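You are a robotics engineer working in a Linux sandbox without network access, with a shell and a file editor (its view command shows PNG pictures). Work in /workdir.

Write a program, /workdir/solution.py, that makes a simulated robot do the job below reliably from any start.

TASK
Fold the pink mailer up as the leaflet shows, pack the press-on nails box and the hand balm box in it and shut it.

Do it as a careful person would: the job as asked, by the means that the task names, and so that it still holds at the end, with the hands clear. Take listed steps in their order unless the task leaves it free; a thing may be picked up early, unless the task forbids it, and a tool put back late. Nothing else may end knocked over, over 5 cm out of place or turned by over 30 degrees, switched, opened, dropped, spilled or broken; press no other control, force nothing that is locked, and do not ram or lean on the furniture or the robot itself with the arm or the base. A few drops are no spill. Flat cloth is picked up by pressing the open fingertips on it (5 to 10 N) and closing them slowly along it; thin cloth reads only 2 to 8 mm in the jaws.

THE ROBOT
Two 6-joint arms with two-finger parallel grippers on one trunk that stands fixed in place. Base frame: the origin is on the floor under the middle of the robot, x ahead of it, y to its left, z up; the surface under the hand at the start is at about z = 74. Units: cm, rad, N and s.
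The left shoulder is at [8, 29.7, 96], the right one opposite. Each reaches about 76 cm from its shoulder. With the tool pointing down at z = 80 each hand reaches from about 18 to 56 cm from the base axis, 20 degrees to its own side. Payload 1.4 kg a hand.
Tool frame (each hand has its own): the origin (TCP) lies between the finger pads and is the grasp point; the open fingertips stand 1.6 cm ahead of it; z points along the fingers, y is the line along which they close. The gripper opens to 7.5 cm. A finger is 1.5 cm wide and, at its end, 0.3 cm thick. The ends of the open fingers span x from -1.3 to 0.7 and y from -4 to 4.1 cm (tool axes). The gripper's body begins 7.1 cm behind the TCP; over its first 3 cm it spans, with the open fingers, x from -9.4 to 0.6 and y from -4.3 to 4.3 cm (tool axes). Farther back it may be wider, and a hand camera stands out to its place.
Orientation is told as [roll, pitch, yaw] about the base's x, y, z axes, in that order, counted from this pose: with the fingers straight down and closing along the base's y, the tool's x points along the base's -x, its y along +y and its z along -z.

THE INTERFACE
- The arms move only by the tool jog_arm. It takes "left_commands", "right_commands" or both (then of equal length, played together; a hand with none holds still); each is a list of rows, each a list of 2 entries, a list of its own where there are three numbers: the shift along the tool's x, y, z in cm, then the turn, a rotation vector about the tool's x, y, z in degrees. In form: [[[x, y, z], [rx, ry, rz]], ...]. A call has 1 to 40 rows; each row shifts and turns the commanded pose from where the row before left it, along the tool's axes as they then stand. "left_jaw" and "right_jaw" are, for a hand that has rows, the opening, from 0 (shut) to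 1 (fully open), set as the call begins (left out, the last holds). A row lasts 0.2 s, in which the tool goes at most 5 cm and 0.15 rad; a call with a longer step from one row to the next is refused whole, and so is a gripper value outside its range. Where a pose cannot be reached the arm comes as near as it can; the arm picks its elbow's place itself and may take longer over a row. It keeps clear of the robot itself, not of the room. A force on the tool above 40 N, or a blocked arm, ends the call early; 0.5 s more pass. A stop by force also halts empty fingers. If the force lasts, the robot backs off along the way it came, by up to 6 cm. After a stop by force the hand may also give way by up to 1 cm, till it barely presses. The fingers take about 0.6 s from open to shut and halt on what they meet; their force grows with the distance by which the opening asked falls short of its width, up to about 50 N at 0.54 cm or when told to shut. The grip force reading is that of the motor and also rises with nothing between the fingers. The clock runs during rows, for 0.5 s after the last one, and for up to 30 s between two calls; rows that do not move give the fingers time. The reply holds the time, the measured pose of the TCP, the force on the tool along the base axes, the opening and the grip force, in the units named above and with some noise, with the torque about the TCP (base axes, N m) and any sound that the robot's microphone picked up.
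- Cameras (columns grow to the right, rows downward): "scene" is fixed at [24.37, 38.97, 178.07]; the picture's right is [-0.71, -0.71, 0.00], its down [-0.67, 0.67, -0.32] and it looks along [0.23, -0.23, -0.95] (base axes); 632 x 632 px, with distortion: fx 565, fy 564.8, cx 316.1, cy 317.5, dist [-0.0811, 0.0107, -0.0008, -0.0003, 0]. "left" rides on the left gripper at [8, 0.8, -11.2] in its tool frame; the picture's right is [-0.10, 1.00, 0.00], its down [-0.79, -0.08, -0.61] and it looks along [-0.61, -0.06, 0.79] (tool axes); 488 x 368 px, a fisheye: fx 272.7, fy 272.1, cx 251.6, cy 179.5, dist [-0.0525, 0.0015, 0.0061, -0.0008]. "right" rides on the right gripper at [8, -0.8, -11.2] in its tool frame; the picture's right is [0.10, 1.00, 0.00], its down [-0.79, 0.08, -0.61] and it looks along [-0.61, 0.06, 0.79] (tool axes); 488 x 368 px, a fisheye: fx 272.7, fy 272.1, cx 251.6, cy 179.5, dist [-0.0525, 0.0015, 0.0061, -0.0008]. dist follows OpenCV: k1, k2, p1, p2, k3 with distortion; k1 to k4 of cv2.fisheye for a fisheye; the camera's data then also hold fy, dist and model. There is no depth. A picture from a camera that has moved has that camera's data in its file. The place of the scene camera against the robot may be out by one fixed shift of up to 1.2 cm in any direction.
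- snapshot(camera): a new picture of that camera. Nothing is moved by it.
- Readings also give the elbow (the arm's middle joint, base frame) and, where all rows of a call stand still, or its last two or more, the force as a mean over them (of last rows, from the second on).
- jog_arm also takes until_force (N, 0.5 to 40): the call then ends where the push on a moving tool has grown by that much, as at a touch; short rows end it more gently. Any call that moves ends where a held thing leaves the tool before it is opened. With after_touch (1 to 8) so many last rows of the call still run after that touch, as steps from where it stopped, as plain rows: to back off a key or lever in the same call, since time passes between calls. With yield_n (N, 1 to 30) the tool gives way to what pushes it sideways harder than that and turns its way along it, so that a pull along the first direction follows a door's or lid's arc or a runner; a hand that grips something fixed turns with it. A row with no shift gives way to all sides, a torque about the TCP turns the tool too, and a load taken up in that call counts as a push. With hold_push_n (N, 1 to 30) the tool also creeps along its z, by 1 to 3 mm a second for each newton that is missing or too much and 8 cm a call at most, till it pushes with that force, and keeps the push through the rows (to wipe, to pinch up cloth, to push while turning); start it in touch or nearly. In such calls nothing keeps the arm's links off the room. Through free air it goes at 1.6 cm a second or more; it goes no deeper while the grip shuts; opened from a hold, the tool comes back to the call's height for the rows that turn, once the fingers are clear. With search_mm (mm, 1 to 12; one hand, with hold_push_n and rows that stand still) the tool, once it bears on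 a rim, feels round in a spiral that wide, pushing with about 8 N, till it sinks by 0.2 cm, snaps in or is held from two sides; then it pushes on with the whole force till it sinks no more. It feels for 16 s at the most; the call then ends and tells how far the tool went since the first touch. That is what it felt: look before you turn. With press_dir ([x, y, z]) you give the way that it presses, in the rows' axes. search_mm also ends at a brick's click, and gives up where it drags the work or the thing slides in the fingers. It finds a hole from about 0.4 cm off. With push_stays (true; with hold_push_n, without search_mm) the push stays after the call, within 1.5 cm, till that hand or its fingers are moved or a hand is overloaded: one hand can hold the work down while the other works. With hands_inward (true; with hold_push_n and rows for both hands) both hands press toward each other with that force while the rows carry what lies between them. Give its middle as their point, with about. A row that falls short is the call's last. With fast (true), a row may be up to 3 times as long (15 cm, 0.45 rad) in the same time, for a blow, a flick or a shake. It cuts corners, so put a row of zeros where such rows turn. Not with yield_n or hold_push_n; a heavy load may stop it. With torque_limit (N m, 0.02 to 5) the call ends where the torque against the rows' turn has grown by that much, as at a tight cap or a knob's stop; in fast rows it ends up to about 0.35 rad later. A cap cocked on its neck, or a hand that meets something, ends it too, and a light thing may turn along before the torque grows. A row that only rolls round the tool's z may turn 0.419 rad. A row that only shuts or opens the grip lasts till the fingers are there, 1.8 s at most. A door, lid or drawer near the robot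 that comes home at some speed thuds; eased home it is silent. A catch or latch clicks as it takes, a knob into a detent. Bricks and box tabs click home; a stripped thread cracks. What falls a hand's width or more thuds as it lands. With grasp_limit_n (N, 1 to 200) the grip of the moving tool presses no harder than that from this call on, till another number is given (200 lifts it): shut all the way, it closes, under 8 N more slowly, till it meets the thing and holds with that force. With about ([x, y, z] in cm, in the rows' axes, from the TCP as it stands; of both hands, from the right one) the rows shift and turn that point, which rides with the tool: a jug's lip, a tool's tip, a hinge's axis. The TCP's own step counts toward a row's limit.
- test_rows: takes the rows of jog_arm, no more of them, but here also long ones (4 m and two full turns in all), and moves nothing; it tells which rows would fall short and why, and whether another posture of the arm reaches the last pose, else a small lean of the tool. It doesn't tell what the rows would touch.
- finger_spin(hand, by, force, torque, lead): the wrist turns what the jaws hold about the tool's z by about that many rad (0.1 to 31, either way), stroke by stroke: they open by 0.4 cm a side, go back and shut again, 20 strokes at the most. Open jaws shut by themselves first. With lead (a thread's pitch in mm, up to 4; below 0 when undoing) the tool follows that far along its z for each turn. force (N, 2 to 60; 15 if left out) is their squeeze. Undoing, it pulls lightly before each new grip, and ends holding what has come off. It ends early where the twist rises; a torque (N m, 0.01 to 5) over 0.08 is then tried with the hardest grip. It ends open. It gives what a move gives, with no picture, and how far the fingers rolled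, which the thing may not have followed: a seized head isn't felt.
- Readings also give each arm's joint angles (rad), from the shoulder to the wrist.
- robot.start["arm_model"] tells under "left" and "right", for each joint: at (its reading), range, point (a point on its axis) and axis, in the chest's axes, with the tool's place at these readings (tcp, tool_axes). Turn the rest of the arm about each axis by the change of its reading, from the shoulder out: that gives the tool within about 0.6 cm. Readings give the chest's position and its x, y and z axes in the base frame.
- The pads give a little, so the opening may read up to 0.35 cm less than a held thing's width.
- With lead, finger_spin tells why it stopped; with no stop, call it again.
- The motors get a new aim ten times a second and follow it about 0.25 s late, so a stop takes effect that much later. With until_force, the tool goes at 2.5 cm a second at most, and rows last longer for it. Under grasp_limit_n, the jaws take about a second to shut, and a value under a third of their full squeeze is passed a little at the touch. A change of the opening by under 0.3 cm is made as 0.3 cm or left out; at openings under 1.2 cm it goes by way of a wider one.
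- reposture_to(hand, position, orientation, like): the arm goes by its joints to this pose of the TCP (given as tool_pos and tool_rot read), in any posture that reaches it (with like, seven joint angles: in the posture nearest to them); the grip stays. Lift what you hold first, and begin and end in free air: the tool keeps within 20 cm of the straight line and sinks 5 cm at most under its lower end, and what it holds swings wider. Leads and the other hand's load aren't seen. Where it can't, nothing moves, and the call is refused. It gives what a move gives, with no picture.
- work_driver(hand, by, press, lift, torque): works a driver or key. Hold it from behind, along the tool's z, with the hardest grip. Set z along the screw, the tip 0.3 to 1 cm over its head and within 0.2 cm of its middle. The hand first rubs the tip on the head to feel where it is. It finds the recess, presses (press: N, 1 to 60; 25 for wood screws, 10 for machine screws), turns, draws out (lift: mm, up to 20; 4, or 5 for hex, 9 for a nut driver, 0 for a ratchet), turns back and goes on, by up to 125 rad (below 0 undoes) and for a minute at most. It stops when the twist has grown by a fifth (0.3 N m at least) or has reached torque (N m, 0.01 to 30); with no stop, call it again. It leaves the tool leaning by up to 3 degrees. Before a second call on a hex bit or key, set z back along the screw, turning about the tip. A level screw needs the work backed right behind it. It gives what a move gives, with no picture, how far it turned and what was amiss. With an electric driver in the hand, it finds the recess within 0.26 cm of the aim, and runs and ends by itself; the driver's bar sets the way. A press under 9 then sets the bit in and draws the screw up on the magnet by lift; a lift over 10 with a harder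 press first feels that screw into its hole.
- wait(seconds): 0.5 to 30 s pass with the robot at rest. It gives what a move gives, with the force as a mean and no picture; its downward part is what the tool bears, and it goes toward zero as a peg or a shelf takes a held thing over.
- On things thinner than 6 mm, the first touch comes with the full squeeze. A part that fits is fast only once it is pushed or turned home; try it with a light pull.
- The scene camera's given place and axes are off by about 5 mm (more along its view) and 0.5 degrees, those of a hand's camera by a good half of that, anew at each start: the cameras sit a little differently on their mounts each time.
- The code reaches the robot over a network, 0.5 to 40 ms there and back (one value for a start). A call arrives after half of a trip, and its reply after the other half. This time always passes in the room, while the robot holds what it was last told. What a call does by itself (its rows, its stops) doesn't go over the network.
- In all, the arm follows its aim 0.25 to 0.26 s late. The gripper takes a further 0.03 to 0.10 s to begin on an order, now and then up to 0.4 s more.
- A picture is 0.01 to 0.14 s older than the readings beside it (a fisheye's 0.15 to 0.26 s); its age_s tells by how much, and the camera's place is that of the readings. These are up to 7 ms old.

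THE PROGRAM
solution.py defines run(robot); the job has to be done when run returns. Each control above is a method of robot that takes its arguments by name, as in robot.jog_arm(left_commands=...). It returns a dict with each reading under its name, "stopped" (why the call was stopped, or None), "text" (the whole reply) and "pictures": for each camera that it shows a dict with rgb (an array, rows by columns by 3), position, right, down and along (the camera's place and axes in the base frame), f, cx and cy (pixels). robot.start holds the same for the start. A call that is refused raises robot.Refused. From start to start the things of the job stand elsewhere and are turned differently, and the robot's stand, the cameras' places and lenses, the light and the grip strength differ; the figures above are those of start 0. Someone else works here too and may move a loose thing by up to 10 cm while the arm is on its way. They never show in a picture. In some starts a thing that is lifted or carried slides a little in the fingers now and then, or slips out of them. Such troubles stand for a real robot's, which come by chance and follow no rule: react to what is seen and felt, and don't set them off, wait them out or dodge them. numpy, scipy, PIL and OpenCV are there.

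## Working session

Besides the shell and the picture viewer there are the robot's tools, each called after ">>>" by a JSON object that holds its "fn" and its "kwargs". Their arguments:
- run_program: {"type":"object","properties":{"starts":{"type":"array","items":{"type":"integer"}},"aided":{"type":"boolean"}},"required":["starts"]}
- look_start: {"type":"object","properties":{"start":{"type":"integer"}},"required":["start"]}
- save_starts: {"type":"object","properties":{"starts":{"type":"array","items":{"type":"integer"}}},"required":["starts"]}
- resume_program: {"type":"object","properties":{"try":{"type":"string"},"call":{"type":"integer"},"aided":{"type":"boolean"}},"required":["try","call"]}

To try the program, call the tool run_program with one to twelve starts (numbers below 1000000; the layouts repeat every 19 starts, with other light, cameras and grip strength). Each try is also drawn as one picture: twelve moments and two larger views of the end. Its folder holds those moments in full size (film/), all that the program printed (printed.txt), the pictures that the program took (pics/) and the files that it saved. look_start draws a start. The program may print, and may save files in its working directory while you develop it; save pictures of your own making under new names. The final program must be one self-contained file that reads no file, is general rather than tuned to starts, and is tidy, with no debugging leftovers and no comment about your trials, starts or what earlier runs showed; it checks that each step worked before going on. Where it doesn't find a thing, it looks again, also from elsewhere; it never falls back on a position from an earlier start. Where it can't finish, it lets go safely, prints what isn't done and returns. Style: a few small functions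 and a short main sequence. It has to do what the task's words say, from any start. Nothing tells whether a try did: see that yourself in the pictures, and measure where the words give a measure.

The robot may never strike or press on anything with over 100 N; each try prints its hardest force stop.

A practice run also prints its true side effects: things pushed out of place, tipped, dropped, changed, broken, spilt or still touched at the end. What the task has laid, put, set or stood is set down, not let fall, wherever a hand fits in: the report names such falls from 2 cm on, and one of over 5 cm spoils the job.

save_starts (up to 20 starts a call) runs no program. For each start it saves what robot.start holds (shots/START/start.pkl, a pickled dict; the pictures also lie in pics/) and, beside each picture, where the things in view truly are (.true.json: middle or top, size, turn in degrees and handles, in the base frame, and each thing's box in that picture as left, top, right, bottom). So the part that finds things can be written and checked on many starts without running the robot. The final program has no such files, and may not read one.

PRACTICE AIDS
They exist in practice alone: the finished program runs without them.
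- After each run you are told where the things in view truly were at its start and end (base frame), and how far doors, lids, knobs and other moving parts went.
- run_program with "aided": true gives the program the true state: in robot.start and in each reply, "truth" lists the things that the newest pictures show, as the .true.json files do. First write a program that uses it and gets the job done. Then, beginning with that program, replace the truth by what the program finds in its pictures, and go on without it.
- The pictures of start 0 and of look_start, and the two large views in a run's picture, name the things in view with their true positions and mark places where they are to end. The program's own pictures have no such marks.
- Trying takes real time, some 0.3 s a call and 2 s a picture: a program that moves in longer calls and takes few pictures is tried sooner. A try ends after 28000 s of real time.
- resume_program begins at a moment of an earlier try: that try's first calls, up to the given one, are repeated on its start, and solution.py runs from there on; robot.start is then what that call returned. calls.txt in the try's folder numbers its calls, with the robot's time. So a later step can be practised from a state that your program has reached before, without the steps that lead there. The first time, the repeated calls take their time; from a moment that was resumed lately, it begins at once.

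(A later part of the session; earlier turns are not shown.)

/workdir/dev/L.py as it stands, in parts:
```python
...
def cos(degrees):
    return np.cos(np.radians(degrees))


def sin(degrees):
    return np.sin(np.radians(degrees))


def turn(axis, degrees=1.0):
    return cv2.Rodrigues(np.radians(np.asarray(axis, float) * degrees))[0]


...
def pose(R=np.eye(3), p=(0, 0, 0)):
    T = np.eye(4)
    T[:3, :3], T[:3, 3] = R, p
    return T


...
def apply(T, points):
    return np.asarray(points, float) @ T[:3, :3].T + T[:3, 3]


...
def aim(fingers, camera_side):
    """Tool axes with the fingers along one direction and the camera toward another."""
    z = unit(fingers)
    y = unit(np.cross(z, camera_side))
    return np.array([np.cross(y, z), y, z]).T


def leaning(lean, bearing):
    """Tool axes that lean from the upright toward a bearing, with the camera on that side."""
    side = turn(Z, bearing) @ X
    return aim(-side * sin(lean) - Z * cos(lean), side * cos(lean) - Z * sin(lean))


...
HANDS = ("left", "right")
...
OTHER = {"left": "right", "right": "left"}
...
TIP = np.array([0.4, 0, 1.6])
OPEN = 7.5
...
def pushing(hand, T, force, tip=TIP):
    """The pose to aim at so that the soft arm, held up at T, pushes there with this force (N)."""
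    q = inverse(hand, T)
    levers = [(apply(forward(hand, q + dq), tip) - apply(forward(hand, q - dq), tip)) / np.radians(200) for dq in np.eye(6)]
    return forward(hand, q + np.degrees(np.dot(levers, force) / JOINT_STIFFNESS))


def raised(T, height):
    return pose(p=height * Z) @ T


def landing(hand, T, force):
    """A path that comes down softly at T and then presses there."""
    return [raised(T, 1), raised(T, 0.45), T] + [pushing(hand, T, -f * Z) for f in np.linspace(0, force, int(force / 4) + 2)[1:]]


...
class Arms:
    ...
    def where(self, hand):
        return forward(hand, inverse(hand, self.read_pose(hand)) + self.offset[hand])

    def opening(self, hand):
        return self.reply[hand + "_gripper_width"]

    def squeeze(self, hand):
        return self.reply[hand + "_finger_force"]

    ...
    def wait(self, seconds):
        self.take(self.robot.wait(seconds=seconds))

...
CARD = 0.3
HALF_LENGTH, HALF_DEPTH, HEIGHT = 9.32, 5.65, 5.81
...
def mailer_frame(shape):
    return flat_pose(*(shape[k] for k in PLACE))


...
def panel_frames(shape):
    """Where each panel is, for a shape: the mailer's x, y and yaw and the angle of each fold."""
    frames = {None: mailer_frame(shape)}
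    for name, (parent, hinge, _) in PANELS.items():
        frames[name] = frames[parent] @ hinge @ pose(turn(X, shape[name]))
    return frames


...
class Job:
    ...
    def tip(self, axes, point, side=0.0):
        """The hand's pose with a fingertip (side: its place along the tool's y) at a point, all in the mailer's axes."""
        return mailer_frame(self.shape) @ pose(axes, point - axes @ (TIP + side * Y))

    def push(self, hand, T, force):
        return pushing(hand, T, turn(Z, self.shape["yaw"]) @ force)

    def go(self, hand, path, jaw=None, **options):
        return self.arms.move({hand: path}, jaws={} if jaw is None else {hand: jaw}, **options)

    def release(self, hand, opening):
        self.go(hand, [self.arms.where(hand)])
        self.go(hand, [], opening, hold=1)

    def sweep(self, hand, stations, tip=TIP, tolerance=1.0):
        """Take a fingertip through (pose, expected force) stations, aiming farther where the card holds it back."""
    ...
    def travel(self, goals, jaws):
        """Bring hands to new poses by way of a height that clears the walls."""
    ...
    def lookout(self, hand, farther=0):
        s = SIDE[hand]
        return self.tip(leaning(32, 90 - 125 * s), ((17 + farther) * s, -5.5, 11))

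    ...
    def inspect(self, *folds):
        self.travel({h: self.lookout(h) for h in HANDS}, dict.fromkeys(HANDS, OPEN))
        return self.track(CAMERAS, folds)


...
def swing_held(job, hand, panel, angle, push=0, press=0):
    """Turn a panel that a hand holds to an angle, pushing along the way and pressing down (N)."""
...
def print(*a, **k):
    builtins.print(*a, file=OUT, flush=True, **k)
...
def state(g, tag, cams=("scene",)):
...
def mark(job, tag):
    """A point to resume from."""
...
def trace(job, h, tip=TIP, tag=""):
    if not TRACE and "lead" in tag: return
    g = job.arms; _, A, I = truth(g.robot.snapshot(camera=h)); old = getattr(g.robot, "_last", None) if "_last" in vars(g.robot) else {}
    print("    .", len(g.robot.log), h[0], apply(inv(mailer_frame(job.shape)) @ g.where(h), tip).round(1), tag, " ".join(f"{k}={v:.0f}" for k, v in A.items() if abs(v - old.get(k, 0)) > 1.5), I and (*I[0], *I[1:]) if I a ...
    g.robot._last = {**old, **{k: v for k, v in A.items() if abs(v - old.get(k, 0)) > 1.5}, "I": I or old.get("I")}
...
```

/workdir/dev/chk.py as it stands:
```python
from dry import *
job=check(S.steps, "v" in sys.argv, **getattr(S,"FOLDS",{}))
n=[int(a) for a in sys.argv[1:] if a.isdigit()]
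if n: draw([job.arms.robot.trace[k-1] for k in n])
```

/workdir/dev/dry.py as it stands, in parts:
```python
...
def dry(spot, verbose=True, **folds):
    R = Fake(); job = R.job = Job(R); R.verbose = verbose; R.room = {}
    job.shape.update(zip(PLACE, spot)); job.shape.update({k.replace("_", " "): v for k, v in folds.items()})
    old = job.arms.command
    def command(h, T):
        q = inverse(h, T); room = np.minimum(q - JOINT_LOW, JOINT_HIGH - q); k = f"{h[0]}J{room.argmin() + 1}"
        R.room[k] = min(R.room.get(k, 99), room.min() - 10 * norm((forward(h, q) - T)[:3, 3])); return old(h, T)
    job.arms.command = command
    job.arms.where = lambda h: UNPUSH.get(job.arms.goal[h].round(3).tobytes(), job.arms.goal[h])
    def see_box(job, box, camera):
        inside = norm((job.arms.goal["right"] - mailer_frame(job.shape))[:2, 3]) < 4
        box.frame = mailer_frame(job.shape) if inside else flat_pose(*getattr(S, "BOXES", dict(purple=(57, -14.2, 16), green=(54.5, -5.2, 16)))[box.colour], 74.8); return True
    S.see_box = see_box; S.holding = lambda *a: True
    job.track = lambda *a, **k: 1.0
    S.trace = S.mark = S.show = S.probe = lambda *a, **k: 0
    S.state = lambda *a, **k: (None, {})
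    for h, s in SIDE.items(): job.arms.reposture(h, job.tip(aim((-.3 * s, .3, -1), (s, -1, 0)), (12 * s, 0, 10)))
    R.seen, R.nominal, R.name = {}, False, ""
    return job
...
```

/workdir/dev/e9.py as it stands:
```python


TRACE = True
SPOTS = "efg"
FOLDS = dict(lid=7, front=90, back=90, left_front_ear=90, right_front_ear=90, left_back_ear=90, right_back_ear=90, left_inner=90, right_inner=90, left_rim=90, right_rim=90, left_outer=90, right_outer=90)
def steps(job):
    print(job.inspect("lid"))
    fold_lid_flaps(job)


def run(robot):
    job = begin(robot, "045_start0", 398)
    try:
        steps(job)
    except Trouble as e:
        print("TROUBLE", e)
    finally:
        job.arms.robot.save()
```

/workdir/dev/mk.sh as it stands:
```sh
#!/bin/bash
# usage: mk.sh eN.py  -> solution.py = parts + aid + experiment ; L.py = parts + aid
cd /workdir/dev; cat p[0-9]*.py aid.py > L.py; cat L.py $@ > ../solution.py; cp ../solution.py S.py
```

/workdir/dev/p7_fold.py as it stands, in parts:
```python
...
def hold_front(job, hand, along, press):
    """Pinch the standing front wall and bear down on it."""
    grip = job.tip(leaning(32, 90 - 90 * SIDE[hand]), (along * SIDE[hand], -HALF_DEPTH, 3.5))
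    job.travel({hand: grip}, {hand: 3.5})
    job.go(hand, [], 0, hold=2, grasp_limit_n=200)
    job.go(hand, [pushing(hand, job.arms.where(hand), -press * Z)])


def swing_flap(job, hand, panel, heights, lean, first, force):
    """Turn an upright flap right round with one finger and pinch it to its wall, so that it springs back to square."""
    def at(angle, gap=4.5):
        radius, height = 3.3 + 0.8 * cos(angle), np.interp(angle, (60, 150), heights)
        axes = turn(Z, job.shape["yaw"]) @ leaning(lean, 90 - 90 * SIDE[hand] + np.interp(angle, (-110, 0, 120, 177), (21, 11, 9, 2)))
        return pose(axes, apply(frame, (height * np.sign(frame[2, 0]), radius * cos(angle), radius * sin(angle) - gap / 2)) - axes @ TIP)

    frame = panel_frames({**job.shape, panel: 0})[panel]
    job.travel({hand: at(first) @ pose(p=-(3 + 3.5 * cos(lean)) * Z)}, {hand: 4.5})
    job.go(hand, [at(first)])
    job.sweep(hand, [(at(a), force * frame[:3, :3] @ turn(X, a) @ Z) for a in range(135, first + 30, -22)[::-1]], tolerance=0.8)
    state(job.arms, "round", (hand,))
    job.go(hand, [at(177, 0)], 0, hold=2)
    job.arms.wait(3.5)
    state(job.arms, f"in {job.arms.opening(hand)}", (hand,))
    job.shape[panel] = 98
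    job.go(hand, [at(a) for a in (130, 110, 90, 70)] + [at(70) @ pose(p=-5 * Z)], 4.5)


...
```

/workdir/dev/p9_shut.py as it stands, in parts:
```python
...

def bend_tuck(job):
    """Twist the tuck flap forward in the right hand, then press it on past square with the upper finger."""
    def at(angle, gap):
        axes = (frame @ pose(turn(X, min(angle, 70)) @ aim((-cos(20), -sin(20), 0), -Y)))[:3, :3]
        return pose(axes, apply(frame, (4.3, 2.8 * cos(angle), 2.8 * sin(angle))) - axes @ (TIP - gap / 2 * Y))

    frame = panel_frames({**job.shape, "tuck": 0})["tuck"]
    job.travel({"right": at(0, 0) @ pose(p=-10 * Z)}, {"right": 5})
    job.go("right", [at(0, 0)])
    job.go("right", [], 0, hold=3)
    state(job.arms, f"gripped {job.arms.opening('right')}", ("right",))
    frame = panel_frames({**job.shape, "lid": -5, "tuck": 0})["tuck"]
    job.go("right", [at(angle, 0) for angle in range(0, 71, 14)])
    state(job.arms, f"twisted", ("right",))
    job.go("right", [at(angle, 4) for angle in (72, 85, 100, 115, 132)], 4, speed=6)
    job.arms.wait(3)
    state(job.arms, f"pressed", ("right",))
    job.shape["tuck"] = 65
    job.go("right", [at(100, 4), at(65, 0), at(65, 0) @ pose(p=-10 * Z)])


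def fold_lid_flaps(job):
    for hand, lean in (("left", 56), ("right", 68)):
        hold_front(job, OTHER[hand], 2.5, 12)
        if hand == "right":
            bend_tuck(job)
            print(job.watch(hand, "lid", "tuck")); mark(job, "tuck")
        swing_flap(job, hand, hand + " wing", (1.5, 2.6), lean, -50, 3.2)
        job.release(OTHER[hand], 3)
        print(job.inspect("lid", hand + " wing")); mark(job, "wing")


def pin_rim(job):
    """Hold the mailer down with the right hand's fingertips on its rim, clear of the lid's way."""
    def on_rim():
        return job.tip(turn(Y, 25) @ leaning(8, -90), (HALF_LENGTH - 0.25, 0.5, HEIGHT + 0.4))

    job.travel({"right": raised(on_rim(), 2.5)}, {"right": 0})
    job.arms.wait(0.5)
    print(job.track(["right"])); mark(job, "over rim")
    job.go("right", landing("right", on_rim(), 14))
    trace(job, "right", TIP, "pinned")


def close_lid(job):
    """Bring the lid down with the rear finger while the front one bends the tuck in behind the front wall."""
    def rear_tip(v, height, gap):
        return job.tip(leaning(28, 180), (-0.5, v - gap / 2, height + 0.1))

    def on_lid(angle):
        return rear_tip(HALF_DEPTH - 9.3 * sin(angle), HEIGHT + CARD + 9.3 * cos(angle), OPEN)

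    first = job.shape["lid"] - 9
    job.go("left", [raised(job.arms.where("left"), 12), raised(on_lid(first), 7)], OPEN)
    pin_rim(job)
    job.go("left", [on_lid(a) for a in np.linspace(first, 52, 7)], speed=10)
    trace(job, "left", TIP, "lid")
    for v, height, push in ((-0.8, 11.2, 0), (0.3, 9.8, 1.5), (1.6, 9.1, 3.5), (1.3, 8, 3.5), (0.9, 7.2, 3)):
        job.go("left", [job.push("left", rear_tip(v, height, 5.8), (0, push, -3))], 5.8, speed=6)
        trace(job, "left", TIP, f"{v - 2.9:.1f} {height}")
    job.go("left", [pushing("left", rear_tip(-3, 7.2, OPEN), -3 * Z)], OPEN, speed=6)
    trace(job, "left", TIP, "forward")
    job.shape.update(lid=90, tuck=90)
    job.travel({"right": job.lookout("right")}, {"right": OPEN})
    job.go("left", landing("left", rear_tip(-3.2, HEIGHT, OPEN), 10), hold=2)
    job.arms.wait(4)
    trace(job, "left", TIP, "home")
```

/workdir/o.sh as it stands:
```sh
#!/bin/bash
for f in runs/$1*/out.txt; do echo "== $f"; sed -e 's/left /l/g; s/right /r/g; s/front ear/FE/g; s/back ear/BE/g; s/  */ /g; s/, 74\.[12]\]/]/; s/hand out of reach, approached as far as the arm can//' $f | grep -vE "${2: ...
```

>>> {"fn": "resume_program", "kwargs": {"try": "045_start0", "call": 398, "aided": true}}

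```text
start 0: the program ran to its end; ended at 555 s after 108 calls; force stops 0; side effects: none; picture: runs/048_start0/film.png
truly, at the start (base frame, cm): pink mailer middle [34.7, 26.0, 74.1], turned -59.0 degrees; press-on nails box middle [57.0, -14.2, 75.6], turned 16.0 degrees; pink mailer inside top [35.0, 26.2, 74.3], turned -59.0 degrees; hand balm box middle [54.5, -5.2, 75.6], turned 16.0 degrees; guest towel middle [28.6, -39.0, 76.1], its own corners [[24.2, -34.2, 74.3], [30.2, -40.5, 74.6], [36.5, -49.0, 74.6], [33.8, -28.4, 74.5]], 35% lying open; pink mailer front wall middle [27.3, 21.7, 74.1], turned to 0.0 degrees (shut 90.0, open 0.0); pink mailer back wall middle [42.1, 30.4, 74.1], turned to -0.0 degrees (shut 90.0, open 0.0); pink mailer right outer wall middle [40.9, 15.5, 74.1], turned to -0.0 degrees (shut 90.0, open 0.0); pink mailer right front ear middle [33.3, 11.8, 74.1], turned to -0.0 degrees (shut 90.0, open 0.0); pink mailer right back ear middle [47.8, 20.4, 74.1], turned to 0.0 degrees (shut 90.0, open 0.0); pink mailer left outer wall middle [28.4, 36.6, 74.1], turned to -0.0 degrees (shut 90.0, open 0.0); pink mailer right wall top middle [42.6, 12.7, 74.1], turned to 0.0 degrees (shut 90.0, open 0.0); pink mailer left front ear middle [21.6, 31.6, 74.1], turned to -0.0 degrees (shut 90.0, open 0.0); pink mailer left back ear middle [36.1, 40.2, 74.1], turned to 0.0 degrees (shut 90.0, open 0.0); pink mailer left wall top middle [26.8, 39.3, 74.1], turned to 0.0 degrees (shut 90.0, open 0.0); pink mailer right inner wall middle [44.2, 10.0, 74.1], turned to 0.0 degrees (shut 90.0, open 0.0)
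truly, at the end (base frame, cm): pink mailer middle [34.3, 14.9, 74.1], turned -91.0 degrees; press-on nails box middle [34.3, 15.1, 75.1], turned 90.0 degrees; pink mailer inside top [34.7, 14.9, 74.3], turned -91.0 degrees; hand balm box middle [34.7, 15.5, 76.8], turned 89.0 degrees; pink mailer left wall top middle [34.4, 24.0, 80.0], turned to 82.1 degrees (shut 90.0, open 0.0); pink mailer right wall top middle [34.2, 5.9, 80.0], turned to 81.6 degrees (shut 90.0, open 0.0); pink mailer left lid wing middle [37.8, 22.7, 85.5], turned to 100.0 degrees (shut 90.0, open 0.0); pink mailer right lid wing middle [39.8, 4.5, 85.5], turned to -1.3 degrees (shut 90.0, open 0.0); pink mailer left outer wall middle [34.4, 24.3, 77.1], turned to 89.6 degrees (shut 90.0, open 0.0); pink mailer right outer wall middle [34.2, 5.6, 77.1], turned to 89.6 degrees (shut 90.0, open 0.0); pink mailer left inner wall middle [34.4, 23.6, 77.2], turned to 97.1 degrees (shut 90.0, open 0.0); pink mailer right inner wall middle [34.2, 6.3, 77.2], turned to 97.6 degrees (shut 90.0, open 0.0); pink mailer front wall middle [28.6, 15.0, 77.0], turned to 89.2 degrees (shut 90.0, open 0.0); pink mailer tuck flap middle [38.2, 14.9, 93.0], turned to 32.8 degrees (shut 90.0, open 0.0); pink mailer lid middle [39.8, 14.9, 85.4], turned to 1.4 degrees (shut 90.0, open 0.0); pink mailer back wall middle [40.0, 14.9, 77.1], turned to 90.1 degrees (shut 90.0, open 0.0)
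truly, parts that move: pink mailer front wall turns from 90 (shut) to 0 (open) degrees: 0 at the start, 0 to 91.3 on the way, 89.2 at the end; pink mailer back wall turns from 90 (shut) to 0 (open) degrees: -0 at the start, -0 to 91.3 on the way, 90.1 at the end; pink mailer right outer wall turns from 90 (shut) to 0 (open) degrees: -0 at the start, -0 to 89.6 on the way, 89.6 at the end; pink mailer right front ear turns from 90 (shut) to 0 (open) degrees: -0 at the start, -0 to -0 on the way, -0 at the end; pink mailer right back ear turns from 90 (shut) to 0 (open) degrees: 0 at the start, 0 to 89.5 on the way, 89.5 at the end; pink mailer left outer wall turns from 90 (shut) to 0 (open) degrees: -0 at the start, -0 to 89.6 on the way, 89.6 at the end; pink mailer right wall top turns from 90 (shut) to 0 (open) degrees: 0 at the start, 0 to 81.6 on the way, 81.6 at the end; pink mailer left front ear turns from 90 (shut) to 0 (open) degrees: -0 at the start, -0 to 89.5 on the way, 89.5 at the end
```

```bash
cd /workdir && cat > o2.sh <<'E'
#!/bin/bash
./o.sh "$@" | sed -E 's/ (F|B|Ro|Lo|RF|RB|LF|LB)=(89|90|91)//g; s/ (Rt|Lt)=(8[0-9]|9[01])//g; s/ (Ri|Li)=(9[0-9]|8[89])//g'
E
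chmod +x o2.sh; ./o2.sh 048
```

```text
== runs/048_start0/out.txt
0.9483568075117371
 . 412 l [-11.9 8.1 7. ] lead=[0. 0. 0.] miss=[1.1 0.2 0.3] Lw=8 lid=4 (33.9, 15.3, 74.2, -89.0, 0)
 . 414 l [-12. 8.6 7.1] lead=[0.8 0.1 0.2] miss=[0.7 0. 0.2] Lw=3 
 . 416 l [-12. 7.5 7.4] lead=[1.3 0.1 0.3] miss=[ 0.2 0.3 -0. ] Lw=8 (33.9, 15.3, 74.2, -89.0, 1)
 . 418 l [-11.7 6.6 7.7] lead=[1.5 0.3 0.3] miss=[-0.4 0.1 -0.3] Lw=15 lid=6 (33.9, 15.3, 74.3, -89.0, 2)
 . 420 l [-11. 6.3 8.1] lead=[1.2 0.4 0.1] miss=[-1.1 -0.2 -0.6] Lw=23 
 . 422 l [-10.9 6.2 7.9] lead=[ 0.4 0.3 -0.3] miss=[-1. -0.1 -0.4] Lw=27 (33.9, 15.3, 74.3, -89.0, 1)
 . 424 l [-9.7 5.2 7.7] lead=[-0.3 0.2 -0.6] miss=[-0.6 -0.2 -0.1] Lw=72 lid=3 (33.9, 15.3, 74.2, -89.0, 1)
 . 426 l [-7.8 4. 7.5] lead=[-0.7 0. -0.7] miss=[0.8 0.4 0.4] Lw=103 lid=-0 (33.9, 15.3, 74.2, -89.0, 0)
 . 428 l [-7.8 4.1 7.7] lead=[-0.2 0.3 -0.4] miss=[0.6 0.3 0.2] lid=-2 
 . 430 l [-7. 5. 7.9] lead=[ 0.2 0.6 -0.2] miss=[0.3 0. 0.2] Lw=114 lid=-6 B=88 (33.9, 15.3, 74.1, -89.0, 0)
 . 432 l [-6.4 6. 8.1] lead=[ 0.4 0.6 -0.1] miss=[ 0.1 -0.2 0.2] Lw=121 lid=-8 (34.1, 15.2, 74.1, -90.0, 0)
## 433 t=484.7 round ([34.1, 15.2], -90.0, 0) B=86 lid=-8 Lw=121
## 436 t=490.0 in 0.44 ([34.3, 15.0], -91.0, 0) lid=1 Lw=172 T=-9
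0.8625277161862528
@@ 445 t=498.4 wing | est 33.6 14.7 -91.1 | true ([34.3, 15.0], -91.0, 0) lid=-1 Lw=100 T=-1
## 454 t=510.6 gripped 0.22 ([34.0, 14.9], -91.0, 0) lid=-3 Lw=100 T=1
## 456 t=513.4 twisted ([34.1, 14.8], -92.0, 0) B=88 lid=-3 Lw=100 T=70
## 459 t=518.7 pressed ([34.1, 14.8], -92.0, 0) lid=7 Lw=100 T=53
0.723404255319149
@@ 464 t=524.6 tuck | est 33.3 14.6 -90.5 T=57 | true ([34.1, 14.8], -92.0, 0) lid=8 Lw=100 T=48
 . 469 r [12.4 7. 7. ] lead=[0. 0. 0.] miss=[2.1 0.3 0.9] Lw=100 lid=8 T=47 (34.1, 14.8, 74.2, -92.0, 0)
 . 471 r [12.2 8.7 7.7] lead=[1.5 0.2 0.6] miss=[0.3 0.1 0.1] (34.1, 14.8, 74.1, -92.0, 0)
 . 473 r [12. 6.8 7.6] lead=[1.7 0.3 0.7] miss=[ 0.7 -0.3 0.1] (34.1, 14.8, 74.2, -92.0, 0)
 . 475 r [11.5 6. 7.9] lead=[2.2 0.1 0.7] miss=[ 0. -0.4 -0.4] 
 . 477 r [10.5 5.5 7.9] lead=[ 2.2 -0.2 0.4] miss=[-0.5 -0.4 -0.5] (34.1, 14.8, 74.1, -92.0, 0)
 . 479 r [10.7 5. 7.6] lead=[ 1.8 -0.4 0.1] miss=[-0.1 -0.1 -0.2] 
 . 481 r [9.3 5.1 7.8] lead=[ 1.8 -0.5 -0.1] miss=[-0.7 -0.2 -0.3] 
 . 483 r [9.3 4.7 7.6] lead=[ 1.3 -0.6 -0.3] miss=[-0.3 -0.1 -0.1] 
 . 485 r [8.1 5.2 8. ] lead=[ 1. -0.7 -0.4] miss=[-0.8 -0.1 -0.2] 
 . 487 r [8.1 4.9 8. ] lead=[ 0.5 -0.8 -0.5] miss=[-0.4 -0.1 -0.3] (34.1, 14.8, 74.2, -92.0, 0)
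 . 489 r [7. 6. 8.5] lead=[ 0.2 -0.8 -0.8] miss=[-1. -0. -0.5] Rw=-3 (34.1, 14.8, 74.1, -92.0, 0)
 . 491 r [7.1 5.2 7.8] lead=[-0.6 -0.9 -1.1] miss=[-0.2 0.1 0.3] (34.1, 14.8, 74.2, -92.0, 0)
 . 493 r [6.6 6.3 8.4] lead=[-0.7 -0.8 -0.9] miss=[-0.6 0.3 -0. ] (34.1, 14.8, 74.1, -92.0, 0)
## 494 t=541.0 round ([34.1, 14.8], -92.0, 0) lid=8 Lw=100 Rw=-3 T=47
## 497 t=546.3 in 0.24 ([34.4, 15.0], -90.0, 0) lid=1 Lw=100 Rw=-2 T=54
0.881578947368421
@@ 506 t=554.3 wing | est 33.7 14.8 -90.9 T=57 | true ([34.3, 14.9], -91.0, 0) lid=1 Lw=100 Rw=-1 T=33
```

```bash
cd /workdir/dev && python3 - <<'E'
s=open('p7_fold.py').read()
s=s.replace("range(135, first + 30, -22)","range(135, first + 70, -22)").replace("3.3 + 0.8 * cos(angle)","3.25 + 0.65 * cos(angle)")
open('p7_fold.py','w').write(s)
s=open('p9_shut.py').read()
a=s.index('def bend_tuck'); b=s.index('def pin_rim')
s=s[:a]+'''def bend_tuck(job):
    """Take the tuck flap from the right and twist it over, leaning the lid back to spare the wrist."""
    def at(angle):
        axes = aim((-cos(18), -sin(18), 0), -Y)
        lid = np.interp(angle, (0, 96), (job.shape["lid"], -14))
        return panel_frames({**job.shape, "lid": lid, "tuck": angle})["tuck"] @ pose(axes, (5.2, 2.6, 0) - axes @ TIP)

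    job.travel({"right": at(0) @ pose(p=-10 * Z)}, {"right": 6})
    job.go("right", [at(0)])
    job.go("right", [], 0, hold=3)
    state(job.arms, f"gripped {job.arms.opening('right')}", ("right",))
    job.go("right", [at(angle) for angle in range(0, 97, 12)])
    job.arms.wait(3.5)
    state(job.arms, f"twisted", ("right",))
    job.go("right", [at(angle) for angle in (80, 65, 50)])
    job.go("right", [at(50), at(50), at(50) @ pose(p=-10 * Z)], 3)
    job.shape["tuck"] = 52


def fold_lid_flaps(job):
    for hand in HANDS:
        hold_front(job, OTHER[hand], 2.5, 12)
        swing_flap(job, hand, hand + " wing", (1.5, 2.6), 56, -50, 3.5)
        if hand == "right":
            bend_tuck(job)
        job.release(OTHER[hand], 3)
        print(job.inspect("lid", "tuck", hand + " wing")); mark(job, "wing")


'''+s[b:]
open('p9_shut.py','w').write(s)
E
sed -i 's/lid=7, //' e9.py; ./mk.sh e9.py && python3 chk.py
```

```text
#26 fold_lid_flaps:3>swing_flap:9(1) L>left wing:fing=1.2g1
#36 fold_lid_flaps:3>swing_flap:12(1) L>tuck:fing=1.8g2 L>left wing:fing=2.4g2 L>left wing:body=0.6g2
#42 fold_lid_flaps:3>swing_flap:16(1) lJ6=8.6g
#82 swing_flap:10>sweep:5(2) R>right wing:body=-0.0g0
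#91 fold_lid_flaps:3>swing_flap:12(2) R>tuck:fing=1.9g2 R>right wing:fing=2.4g2 R>right wing:body=0.6g2
#126 fold_lid_flaps:5>bend_tuck:11(1) rJ4=-0.4g R>right wing:fing=0.2g16
#132 fold_lid_flaps:5>bend_tuck:14(1) rJ4=6.5g
time 68
```

```bash
cd /workdir/dev && python3 - <<'E'
s=open('p9_shut.py').read()
s=s.replace('np.interp(angle, (0, 96), (job.shape["lid"], -14))','np.interp(angle, (30, 102), (job.shape["lid"], -25))').replace("range(0, 97, 12)","range(0, 103, 17)").replace("cos(18), -sin(18)","cos(22), -sin(22)")
open('p9_shut.py','w').write(s)
s=open('e9.py').read()
s=s.replace('''    fold_lid_flaps(job)
''','''    fold_lid_flaps(job)
    close_lid(job)
    print(job.inspect("lid")); mark(job, "shut")
''')
open('e9.py','w').write(s)
E
./mk.sh e9.py && python3 chk.py
```

```text
#26 fold_lid_flaps:3>swing_flap:9(1) L>left wing:fing=1.2g1
#36 fold_lid_flaps:3>swing_flap:12(1) L>tuck:fing=1.8g2 L>left wing:fing=2.4g2 L>left wing:body=0.6g2
#42 fold_lid_flaps:3>swing_flap:16(1) lJ6=8.6g
#82 swing_flap:10>sweep:5(2) R>right wing:body=-0.0g0
#91 fold_lid_flaps:3>swing_flap:12(2) R>tuck:fing=1.9g2 R>right wing:fing=2.4g2 R>right wing:body=0.6g2
#124 fold_lid_flaps:5>bend_tuck:11(1) R>right wing:fing=0.4g14 rJ4=6.5g
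#130 fold_lid_flaps:5>bend_tuck:14(1) R>right wing:fing=-0.1g0
#192 steps:3>close_lid:14(1) L>tuck:fing=2.5g1 L>tuck:body=2.0g1
#208 steps:3>close_lid:16(1) L>tuck:fing=2.5g0
#229 steps:3>close_lid:20(1) plate=1.8g
time 97
```

```bash
cd /workdir/dev && python3 - <<'E'
s=open('p9_shut.py').read()
a=s.index('def close_lid')
s=s[:a]+'''def close_lid(job):
    """Bring the lid down with the rear finger while the front one bends the tuck in behind the front wall."""
    def rear_tip(v, height, gap=5.8):
        return job.tip(leaning(28, 180), (-0.5, v - gap / 2, height + 0.1))

    def on_lid(angle):
        return rear_tip(HALF_DEPTH - 9.1 * sin(angle), HEIGHT + CARD + 9.1 * cos(angle), OPEN)

    def force(back, down):
        return turn(Z, job.shape["yaw"]) @ (0, back, -down)

    first = job.shape["lid"] - 9
    job.go("left", [raised(job.arms.where("left"), 12), raised(on_lid(first), 7)], OPEN)
    pin_rim(job)
    job.go("left", [pushing("left", on_lid(a), force(-cos(a), sin(a)) * (a - first) / 45) for a in np.linspace(first, 63, 7)], speed=10)
    trace(job, "left", TIP, "lid")
    job.go("left", [rear_tip(-1.4, 10.2)], 5.8, speed=4)
    job.sweep("left", [(rear_tip(v, height), force(back, down)) for v, height, back, down in
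                       ((0.2, 9.5, 1, 3), (1.2, 9.2, 2, 3), (2, 9, 3, 3), (1.7, 8.2, 3, 4), (1.2, 7.4, 3, 4))], tolerance=0.5)
    job.go("left", [pushing("left", rear_tip(-3, 6.9, OPEN), -3 * Z)], OPEN, speed=6)
    trace(job, "left", TIP, "forward")
    job.shape.update(lid=90, tuck=90)
    job.travel({"right": job.lookout("right")}, {"right": OPEN})
    job.go("left", landing("left", rear_tip(-3.2, HEIGHT, OPEN), 10), hold=2)
    job.arms.wait(4)
    trace(job, "left", TIP, "home")
'''
open('p9_shut.py','w').write(s)
E
./mk.sh e9.py && python3 chk.py | tail -5
```

```text
#199 steps:3>close_lid:16(1) L>tuck:fing=0.1g2
#200 close_lid:17>sweep:5(1) L>tuck:fing=2.5g0 L>tuck:body=2.4g0 L>tuck:motor=-0.1g0
#211 steps:3>close_lid:19(1) L>tuck:fing=2.4g0 L>tuck:body=0.3g0
#232 steps:3>close_lid:23(1) plate=1.8g
time 98
```

>>> {"fn": "resume_program", "kwargs": {"try": "045_start0", "call": 398, "aided": true}}

```text
start 0: the program ran to its end; ended at 584 s after 128 calls; force stops 0; side effects: none; picture: runs/049_start0/film.png
truly, at the start (base frame, cm): pink mailer middle [34.7, 26.0, 74.1], turned -59.0 degrees; press-on nails box middle [57.0, -14.2, 75.6], turned 16.0 degrees; pink mailer inside top [35.0, 26.2, 74.3], turned -59.0 degrees; hand balm box middle [54.5, -5.2, 75.6], turned 16.0 degrees; guest towel middle [28.6, -39.0, 76.1], its own corners [[24.2, -34.2, 74.3], [30.2, -40.5, 74.6], [36.5, -49.0, 74.6], [33.8, -28.4, 74.5]], 35% lying open; pink mailer front wall middle [27.3, 21.7, 74.1], turned to 0.0 degrees (shut 90.0, open 0.0); pink mailer back wall middle [42.1, 30.4, 74.1], turned to -0.0 degrees (shut 90.0, open 0.0); pink mailer right outer wall middle [40.9, 15.5, 74.1], turned to -0.0 degrees (shut 90.0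, open 0.0); pink mailer right front ear middle [33.3, 11.8, 74.1], turned to -0.0 degrees (shut 90.0, open 0.0); pink mailer right back ear middle [47.8, 20.4, 74.1], turned to 0.0 degrees (shut 90.0, open 0.0); pink mailer left outer wall middle [28.4, 36.6, 74.1], turned to -0.0 degrees (shut 90.0, open 0.0); pink mailer right wall top middle [42.6, 12.7, 74.1], turned to 0.0 degrees (shut 90.0, open 0.0); pink mailer left front ear middle [21.6, 31.6, 74.1], turned to -0.0 degrees (shut 90.0, open 0.0); pink mailer left back ear middle [36.1, 40.2, 74.1], turned to 0.0 degrees (shut 90.0, open 0.0); pink mailer left wall top middle [26.8, 39.3, 74.1], turned to 0.0 degrees (shut 90.0, open 0.0); pink mailer right inner wall middle [44.2, 10.0, 74.1], turned to 0.0 degrees (shut 90.0, open 0.0)
truly, at the end (base frame, cm): pink mailer middle [26.9, 16.1, 74.1], turned -91.0 degrees; press-on nails box middle [27.2, 18.2, 75.1], turned 88.0 degrees; pink mailer inside top [27.3, 16.1, 74.3], turned -91.0 degrees; hand balm box middle [27.7, 19.5, 76.8], turned 87.0 degrees; pink mailer left lid wing middle [30.5, 23.9, 85.5], turned to 99.5 degrees (shut 90.0, open 0.0); pink mailer right lid wing middle [30.3, 8.2, 85.5], turned to 99.1 degrees (shut 90.0, open 0.0); pink mailer left wall top middle [27.0, 25.1, 80.0], turned to 82.1 degrees (shut 90.0, open 0.0); pink mailer right wall top middle [26.8, 7.1, 80.0], turned to 81.7 degrees (shut 90.0, open 0.0); pink mailer left outer wall middle [27.0, 25.5, 77.1], turned to 89.6 degrees (shut 90.0, open 0.0); pink mailer right outer wall middle [26.8, 6.8, 77.1], turned to 89.6 degrees (shut 90.0, open 0.0); pink mailer left inner wall middle [27.0, 24.8, 77.2], turned to 97.1 degrees (shut 90.0, open 0.0); pink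 mailer right inner wall middle [26.8, 7.5, 77.2], turned to 97.5 degrees (shut 90.0, open 0.0); pink mailer right front ear middle [23.6, 7.1, 76.9], turned to 89.5 degrees (shut 90.0, open 0.0); pink mailer left front ear middle [23.8, 25.2, 76.9], turned to 89.5 degrees (shut 90.0, open 0.0); pink mailer lid middle [32.5, 16.0, 85.4], turned to 0.8 degrees (shut 90.0, open 0.0); pink mailer tuck flap middle [30.0, 16.1, 91.8], turned to 67.8 degrees (shut 90.0, open 0.0)
truly, parts that move: pink mailer front wall turns from 90 (shut) to 0 (open) degrees: 0 at the start, 0 to 91.3 on the way, 89.4 at the end; pink mailer back wall turns from 90 (shut) to 0 (open) degrees: -0 at the start, -0 to 91.3 on the way, 89.9 at the end; pink mailer right outer wall turns from 90 (shut) to 0 (open) degrees: -0 at the start, -0 to 89.6 on the way, 89.6 at the end; pink mailer right front ear turns from 90 (shut) to 0 (open) degrees: -0 at the start, -0 to 89.5 on the way, 89.5 at the end; pink mailer right back ear turns from 90 (shut) to 0 (open) degrees: 0 at the start, 0 to 89.5 on the way, 89.5 at the end; pink mailer left outer wall turns from 90 (shut) to 0 (open) degrees: -0 at the start, -0 to 89.6 on the way, 89.6 at the end; pink mailer right wall top turns from 90 (shut) to 0 (open) degrees: 0 at the start, 0 to 81.7 on the way, 81.7 at the end; pink mailer left front ear turns from 90 (shut) to 0 (open) degrees: -0 at the start, -0 to 89.5 on the way, 89.5 at the end
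```

```bash
cd /workdir && ./o2.sh 049
```

```text
== runs/049_start0/out.txt
0.9498806682577565
 . 412 l [-11.2 6.2 7.8] lead=[0. 0. 0.] miss=[ 0.2 0.5 -0.4] Lw=21 lid=7 (33.8, 15.4, 74.3, -88.0, 2)
 . 414 l [-10.9 6. 7.8] lead=[ 0.1 0.3 -0.3] miss=[-0.7 -0.2 -0.3] Lw=27 
 . 416 l [-9.8 5.3 7.7] lead=[-0.4 0.2 -0.5] miss=[-0.6 -0.3 -0.1] Lw=69 lid=5 
 . 418 l [-7.6 3.7 7.6] lead=[-0.8 0. -0.6] miss=[1. 0.6 0.3] Lw=107 lid=-0 (33.8, 15.4, 74.2, -88.0, 0)
 . 420 l [-7.7 3.9 7.7] lead=[-0. 0.4 -0.3] miss=[0.9 0.4 0.2] lid=-2 (33.8, 15.4, 74.1, -88.0, 0)
 . 422 l [-6.9 5. 8. ] lead=[ 0.6 0.7 -0.2] miss=[0.2 0.1 0.1] Lw=118 lid=-6 B=87 
 . 424 l [-6.4 6.1 8.2] lead=[ 0.7 0.8 -0.1] miss=[-0.1 -0.2 0.2] Lw=124 lid=-9 (34.0, 15.3, 74.1, -90.0, 0)
## 425 t=481.6 round ([34.0, 15.3], -90.0, 0) B=86 lid=-9 Lw=124
## 428 t=486.9 in 0.48 ([34.5, 14.9], -91.0, 1) Lw=172 T=-9
0.9380530973451328
@@ 437 t=495.5 wing | est 33.7 14.7 -91.2 | true ([34.4, 15.0], -91.0, 0) lid=-1 Lw=100 T=-1
 . 446 r [11.5 5.3 7.1] lead=[0. 0. 0.] miss=[ 1.1 -0.2 0.3] Rw=16 Lw=100 lid=2 (33.9, 14.8, 74.4, -93.0, 2)
 . 448 r [11.8 5.4 7.1] lead=[ 0.7 -0.1 0.2] miss=[0.9 0.1 0.3] Rw=12 (33.8, 14.8, 74.4, -93.0, 2)
 . 450 r [11.2 5.6 7.2] lead=[ 1.4 -0.1 0.4] miss=[-0.3 0.5 0.3] Rw=15 (33.8, 14.8, 74.3, -93.0, 2)
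 . 452 r [10.3 5.9 7.2] lead=[1.1 0.3 0.6] miss=[-1.2 0.9 0.4] Rw=21 (33.9, 14.9, 74.4, -92.0, 3)
 . 454 r [9.6 4.9 7. ] lead=[0.3 0.9 0.9] miss=[-0.2 0.1 0.6] Rw=47 lid=0 
 . 456 r [8. 4.5 7.7] lead=[0.2 1. 1.3] miss=[ 0.2 -0.2 0.2] Rw=84 lid=-7 (34.0, 15.0, 74.4, -92.0, 3)
 . 458 r [6.8 5.2 8.1] lead=[0.3 0.8 1.4] miss=[ 0.1 -0.3 0. ] Rw=101 B=87 (34.2, 15.2, 74.4, -90.0, 3)
 . 460 r [6.4 5.9 8. ] lead=[0.4 0.6 1.4] miss=[0.2 0.2 0.3] Rw=108 (34.4, 15.3, 74.3, -90.0, 2)
## 461 t=512.9 round ([34.4, 15.3, 74.3], -90.0, 2) B=86 lid=-8 Lw=100 Rw=108
## 464 t=518.4 in 0.38 ([34.7, 15.3, 74.3], -90.0, 1) lid=-1 Lw=100 Rw=172 T=1
## 470 t=525.4 gripped 0.2 ([34.7, 15.3], -90.0, 1) lid=-1 Lw=100 Rw=100 T=-2
## 473 t=533.0 twisted ([34.7, 15.3], -90.0, 0) B=85 lid=-14 Rw=100 T=97
0.9786223277909739
@@ 483 t=543.8 wing | est 34.1 15.1 -91.1 | true ([34.8, 15.3], -91.0, 0) lid=-1 Lw=100 Rw=100 T=48
0.8645833333333334
@@ 488 t=552.7 over rim | est 34.1 15.4 -91.6 | true ([34.8, 15.3], -91.0, 0) lid=-1 Lw=100 Rw=100 T=48
 . 490 r [14.3 -2.4 0.7] pinned T=48 lid=-1 Rw=100 (34.8, 15.3, 74.1, -91.0, 0)
 . 492 l [-0.3 -5.5 11.1] lid lid=6 T=61 (28.0, 15.2, 74.1, -90.0, 0)
 . 495 l [-0.4 -1.7 10.4] lead=[0. 0. 0.] miss=[-1. 0.2 -0.8] lid=1 T=85 (27.1, 15.2, 74.8, -91.0, 7)
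 . 497 l [-0.2 -1.7 10.3] lead=[-0.7 0.1 -0.6] miss=[-1. 0.3 -0.7] T=90 (27.1, 15.2, 74.8, -91.0, 6)
 . 499 l [-0.3 0.2 9.8] lead=[-1.4 0.3 -1.1] miss=[-1.8 0.3 -0.5] T=101 (27.2, 15.2, 75.3, -91.0, 11)
 . 501 l [-0.1 -0.6 9.9] lead=[-2.7 0.5 -1.4] miss=[-1.1 0.5 -0.6] (27.1, 15.2, 75.0, -91.0, 9)
 . 503 l [-0.2 -0.2 9.9] lead=[-3.4 0.8 -1.5] miss=[-0.7 0.3 -0.8] T=106 (27.2, 15.2, 75.1, -91.0, 9)
 . 505 l [-0.3 -0.4 9.9] lead=[-4. 1.1 -1.5] miss=[-0.4 0.3 -0.8] T=108 (27.1, 15.2, 75.0, -91.0, 8)
 . 507 l [-0.1 0.4 9.7] lead=[-4.3 1.3 -1.5] miss=[-1.6 0.5 -1.4] T=113 (27.2, 15.2, 75.1, -91.0, 10)
 . 509 l [-0.1 -0.3 9.8] lead=[-5. 1.6 -1.5] miss=[-0.9 0.4 -1.5] T=112 (27.1, 15.3, 75.0, -91.0, 8)
 . 511 l [0. 0.3 9.8] lead=[-5. 1.9 -1.5] miss=[-2. 0.6 -2.3] T=116 (27.1, 15.3, 75.1, -91.0, 9)
 . 513 l [-0.2 0.3 9.8] lead=[-5. 2.3 -1.5] miss=[-2. 0.3 -2.3] (27.1, 15.3, 75.2, -91.0, 9)
 . 515 l [ 0. -2.5 9.7] forward T=104 (27.1, 15.3, 74.6, -91.0, 4)
 . 521 l [-0.3 -0.7 8.6] home T=115 (27.1, 15.2, 75.1, -91.0, 10)
0.5154639175257731
@@ 526 t=583.4 shut | est 26.8 15.9 -89.2 T=90 | true ([26.9, 16.1], -91.0, 0) lid=1 Lw=100 Rw=99 T=68
```

```bash
cd /workdir/dev && cp p9_shut.py old/p9_pin.py && python3 - <<'E'
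s=open('p9_shut.py').read()
a=s.index('def pin_rim')
s=s[:a]+'''def close_lid(job):
    """Press the lid down by its tuck, pinch tuck and lid together until the tuck clears the front wall, and sink it there."""
    def front_tip(v, height, gap=OPEN):
        return job.tip(leaning(15, 180), (-0.3, v + gap / 2, height))

    def on_tuck(lid, tuck):
        frame = inv(mailer_frame(job.shape)) @ panel_frames({**job.shape, "lid": lid, "tuck": tuck})["tuck"]
        return front_tip(*apply(frame, (0, 3.3, -CARD / 2))[1:])

    start = on_tuck(job.shape["lid"], job.shape["tuck"])
    job.go("left", [raised(job.arms.where("left"), 12), raised(start, 3.5), raised(start, 1), start], OPEN)
    for lid, tuck in ((5, 70), (12, 85), (25, 78), (40, 75), (52, 75)):
        job.go("left", [pushing("left", on_tuck(lid, tuck), -2 * Z)], speed=6)
        trace(job, "left", TIP, f"{lid} {tuck}")
    for v, height, gap, back, down in ((-5.7, 9.7, OPEN, 1, 2), (-3.7, 9.4, 5.2, 1, 3), (-4, 8.6, 5.2, 1, 4), (-4.5, 7.8, 5.2, 1, 4), (-6.5, 7.3, OPEN, 0, 4), (-10, 6.9, OPEN, 0, 3), (-10.5, 6.1, OPEN, 0, 4), (-10.5, 6, OPEN, 0, 12)):
        job.go("left", [job.push("left", front_tip(v, height, gap), (0, back, -down))], gap, speed=6)
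        trace(job, "left", TIP, f"{v + gap / 2:.1f} {height}")
    job.arms.wait(4)
    job.shape.update(lid=90, tuck=90)
'''
open('p9_shut.py','w').write(s)
s=open('e9.py').read()
s=s.replace('''    print(job.inspect("lid"))
    fold_lid_flaps(job)
''','').replace('"045_start0", 398','"049_start0", 483').replace("FOLDS = dict(","FOLDS = dict(tuck=48, left_wing=100, right_wing=100, ")
open('e9.py','w').write(s)
E
./mk.sh e9.py && python3 chk.py | grep -v tuck:
```

```text
#42 steps:2>inspect:1>travel:6(1) hands=0.1e
time 25
```

>>> {"fn": "resume_program", "kwargs": {"try": "049_start0", "call": 483, "aided": true}}

```text
start 0: the program ran to its end; ended at 569 s after 34 calls; force stops 0; side effects: none; picture: runs/050_start0/film.png
truly, at the start (base frame, cm): pink mailer middle [34.7, 26.0, 74.1], turned -59.0 degrees; press-on nails box middle [57.0, -14.2, 75.6], turned 16.0 degrees; pink mailer inside top [35.0, 26.2, 74.3], turned -59.0 degrees; hand balm box middle [54.5, -5.2, 75.6], turned 16.0 degrees; guest towel middle [28.6, -39.0, 76.1], its own corners [[24.2, -34.2, 74.3], [30.2, -40.5, 74.6], [36.5, -49.0, 74.6], [33.8, -28.4, 74.5]], 35% lying open; pink mailer front wall middle [27.3, 21.7, 74.1], turned to 0.0 degrees (shut 90.0, open 0.0); pink mailer back wall middle [42.1, 30.4, 74.1], turned to -0.0 degrees (shut 90.0, open 0.0); pink mailer right outer wall middle [40.9, 15.5, 74.1], turned to -0.0 degrees (shut 90.0, open 0.0); pink mailer right front ear middle [33.3, 11.8, 74.1], turned to -0.0 degrees (shut 90.0, open 0.0); pink mailer right back ear middle [47.8, 20.4, 74.1], turned to 0.0 degrees (shut 90.0, open 0.0); pink mailer left outer wall middle [28.4, 36.6, 74.1], turned to -0.0 degrees (shut 90.0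, open 0.0); pink mailer right wall top middle [42.6, 12.7, 74.1], turned to 0.0 degrees (shut 90.0, open 0.0); pink mailer left front ear middle [21.6, 31.6, 74.1], turned to -0.0 degrees (shut 90.0, open 0.0); pink mailer left back ear middle [36.1, 40.2, 74.1], turned to 0.0 degrees (shut 90.0, open 0.0); pink mailer left wall top middle [26.8, 39.3, 74.1], turned to 0.0 degrees (shut 90.0, open 0.0); pink mailer right inner wall middle [44.2, 10.0, 74.1], turned to 0.0 degrees (shut 90.0, open 0.0)
truly, at the end (base frame, cm): pink mailer middle [33.1, 15.6, 74.1], turned -95.0 degrees; press-on nails box middle [33.1, 15.8, 75.1], turned 86.0 degrees; hand balm box middle [33.4, 16.2, 76.8], turned 86.0 degrees; pink mailer right wall top middle [32.4, 6.6, 80.0], turned to 81.7 degrees (shut 90.0, open 0.0); pink mailer left lid wing middle [33.5, 23.5, 81.6], turned to 99.8 degrees (shut 90.0, open 0.0); pink mailer left wall top middle [33.8, 24.6, 80.0], turned to 82.1 degrees (shut 90.0, open 0.0); pink mailer right lid wing middle [32.3, 7.8, 81.6], turned to 99.4 degrees (shut 90.0, open 0.0); pink mailer right outer wall middle [32.4, 6.3, 77.1], turned to 89.6 degrees (shut 90.0, open 0.0); pink mailer left outer wall middle [33.9, 25.0, 77.1], turned to 89.6 degrees (shut 90.0, open 0.0); pink mailer right inner wall middle [32.4, 7.0, 77.2], turned to 97.5 degrees (shut 90.0, open 0.0); pink mailer left inner wall middle [33.8, 24.2, 77.2], turned to 97.1 degrees (shut 90.0, open 0.0); pink mailer tuck flap middle [27.4, 16.1, 85.9], turned to 52.1 degrees (shut 90.0, open 0.0); pink mailer lid middle [34.2, 15.5, 83.3], turned to 51.7 degrees (shut 90.0, open 0.0); pink mailer front wall middle [27.5, 16.1, 77.0], turned to 90.3 degrees (shut 90.0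, open 0.0); pink mailer back wall middle [38.7, 15.2, 77.1], turned to 91.2 degrees (shut 90.0, open 0.0); order board middle [55.8, -9.8, 74.4], turned 16.0 degrees
truly, parts that move: pink mailer front wall turns from 90 (shut) to 0 (open) degrees: 0 at the start, 0 to 91.3 on the way, 90.3 at the end; pink mailer back wall turns from 90 (shut) to 0 (open) degrees: -0 at the start, -0 to 91.3 on the way, 91.2 at the end; pink mailer right outer wall turns from 90 (shut) to 0 (open) degrees: -0 at the start, -0 to 89.6 on the way, 89.6 at the end; pink mailer right front ear turns from 90 (shut) to 0 (open) degrees: -0 at the start, -0 to -0 on the way, -0 at the end; pink mailer right back ear turns from 90 (shut) to 0 (open) degrees: 0 at the start, 0 to 0 on the way, 0 at the end; pink mailer left outer wall turns from 90 (shut) to 0 (open) degrees: -0 at the start, -0 to 89.6 on the way, 89.6 at the end; pink mailer right wall top turns from 90 (shut) to 0 (open) degrees: 0 at the start, 0 to 81.7 on the way, 81.7 at the end; pink mailer left front ear turns from 90 (shut) to 0 (open) degrees: -0 at the start, -0 to 89.5 on the way, 89.5 at the end
```

```bash
cd /workdir && ./o2.sh 050
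```

```text
== runs/050_start0/out.txt
 . 486 l [-0.3 5.2 18.1] 5 70 T=66 lid=6 Lw=100 Rw=100 (34.8, 15.3, 74.1, -91.0, 0)
 . 488 l [-0.3 3.8 16.9] 12 85 T=78 lid=12 
 . 490 l [-0.2 1.9 15.8] 25 78 lid=21 
 . 492 l [-0.3 -0.8 13.5] 40 75 lid=35 
 . 494 l [-0.3 -2.4 11.2] 52 75 lid=45 
 . 496 l [-0.3 -2.3 9.9] -2.0 9.7 T=84 lid=48 
 . 498 l [-0.2 -0.8 9.8] -1.1 9.4 T=104 lid=52 (35.7, 15.1, 74.1, -91.0, 0)
 . 500 l [-0.2 -1.3 9. ] -1.4 8.6 T=96 lid=61 (35.8, 15.1, 74.1, -91.0, 0)
 . 502 l [-0.1 -1.8 8.1] -1.9 7.8 lid=70 T=86 
 . 504 l [-0.1 -2.2 7.6] -2.8 7.3 T=58 lid=72 (35.9, 15.2, 74.1, -91.0, 0)
 . 506 l [ 0.1 -5. 7.5] -6.2 6.9 (33.2, 15.0, 74.1, -91.0, 0)
 . 508 l [ 0.1 -5.4 6.6] -6.8 6.1 lid=82 (33.1, 15.0, 74.1, -91.0, 0)
 . 510 l [ 0. -5.7 6.1] -6.8 6 lid=86 T=47 (32.9, 15.1, 74.1, -91.0, 0)
0.781491002570694
@@ 517 t=569.1 shut | est 32.4 15.4 -95.5 T=90 | true ([33.1, 15.6], -95.0, 0) lid=52 Lw=100 Rw=99 T=52
```

```bash
cd /workdir/dev && python3 - <<'E'
s=open('p9_shut.py').read()
a=s.index('    for lid, tuck in ((5')
s=s[:a].replace("(0, 3.3, -CARD / 2)","(0, 3, -CARD / 2)")+'''    for lid, tuck in ((5, 70), (12, 85), (25, 80), (38, 80), (49, 82)):
        job.go("left", [pushing("left", on_tuck(lid, tuck), -2.5 * Z)], speed=6)
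        trace(job, "left", TIP, f"{lid} {tuck}")
    for v, height, gap in ((-5.2, 10.2, OPEN), (-4.6, 9.4, 6.4), (-3.2, 9.3, 4.6)):
        job.go("left", [job.push("left", front_tip(v, height, gap), (0, 1, -3.5))], gap, speed=6)
        trace(job, "left", TIP, f"{v + gap / 2:.1f} {height} w={job.arms.opening('left')} {job.arms.squeeze('left')}")
    job.shape.update(lid=54, tuck=115)
    swing_held(job, "left", "lid", 74, press=4)
    for v, height, gap, down in ((-7.3, 7, OPEN, 4), (-7.3, 6.1, OPEN, 4), (-7.3, 6, OPEN, 10), (-7.3, 6, OPEN, 18)):
        job.go("left", [job.push("left", front_tip(v, height, gap), (0, 0, -down))], gap, speed=6)
        trace(job, "left", TIP, f"{v + gap / 2:.1f} {height}")
    job.arms.wait(4)
    job.shape.update(lid=90, tuck=90)
    job.go("left", [front_tip(-7.3, 6), front_tip(-7.3, 16)], speed=6)
'''
open('p9_shut.py','w').write(s)
E
./mk.sh e9.py && python3 chk.py | sed 's/L>tuck[^ ]*//g; s/L>lid[^ ]*//g'
```

```text
#13 steps:1>close_lid:10(1) R>tuck:fing=0.0g12
#16 steps:1>close_lid:12(1) hands=0.1e  
#28 steps:1>close_lid:15(1) hands=0.1e  
#41 close_lid:18>swing_held:4(1) hands=0.0e
#44 steps:1>close_lid:20(1) hands=0.1e
#62 steps:1>close_lid:24(1) hands=0.0f
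time 28
```

```bash
cd /workdir/dev && sed -i 's/job.arms.reposture(h, job.tip(aim((-.3 \* s, .3, -1), (s, -1, 0)), (12 \* s, 0, 10)))/job.arms.reposture(h, job.lookout(h))/' dry.py && python3 chk.py | sed 's/L>tuck[^ ]*//g; s/L>lid[^ ]*//g'
```

```text
#15 steps:1>close_lid:12(1)  
#27 steps:1>close_lid:15(1)  
time 28
```

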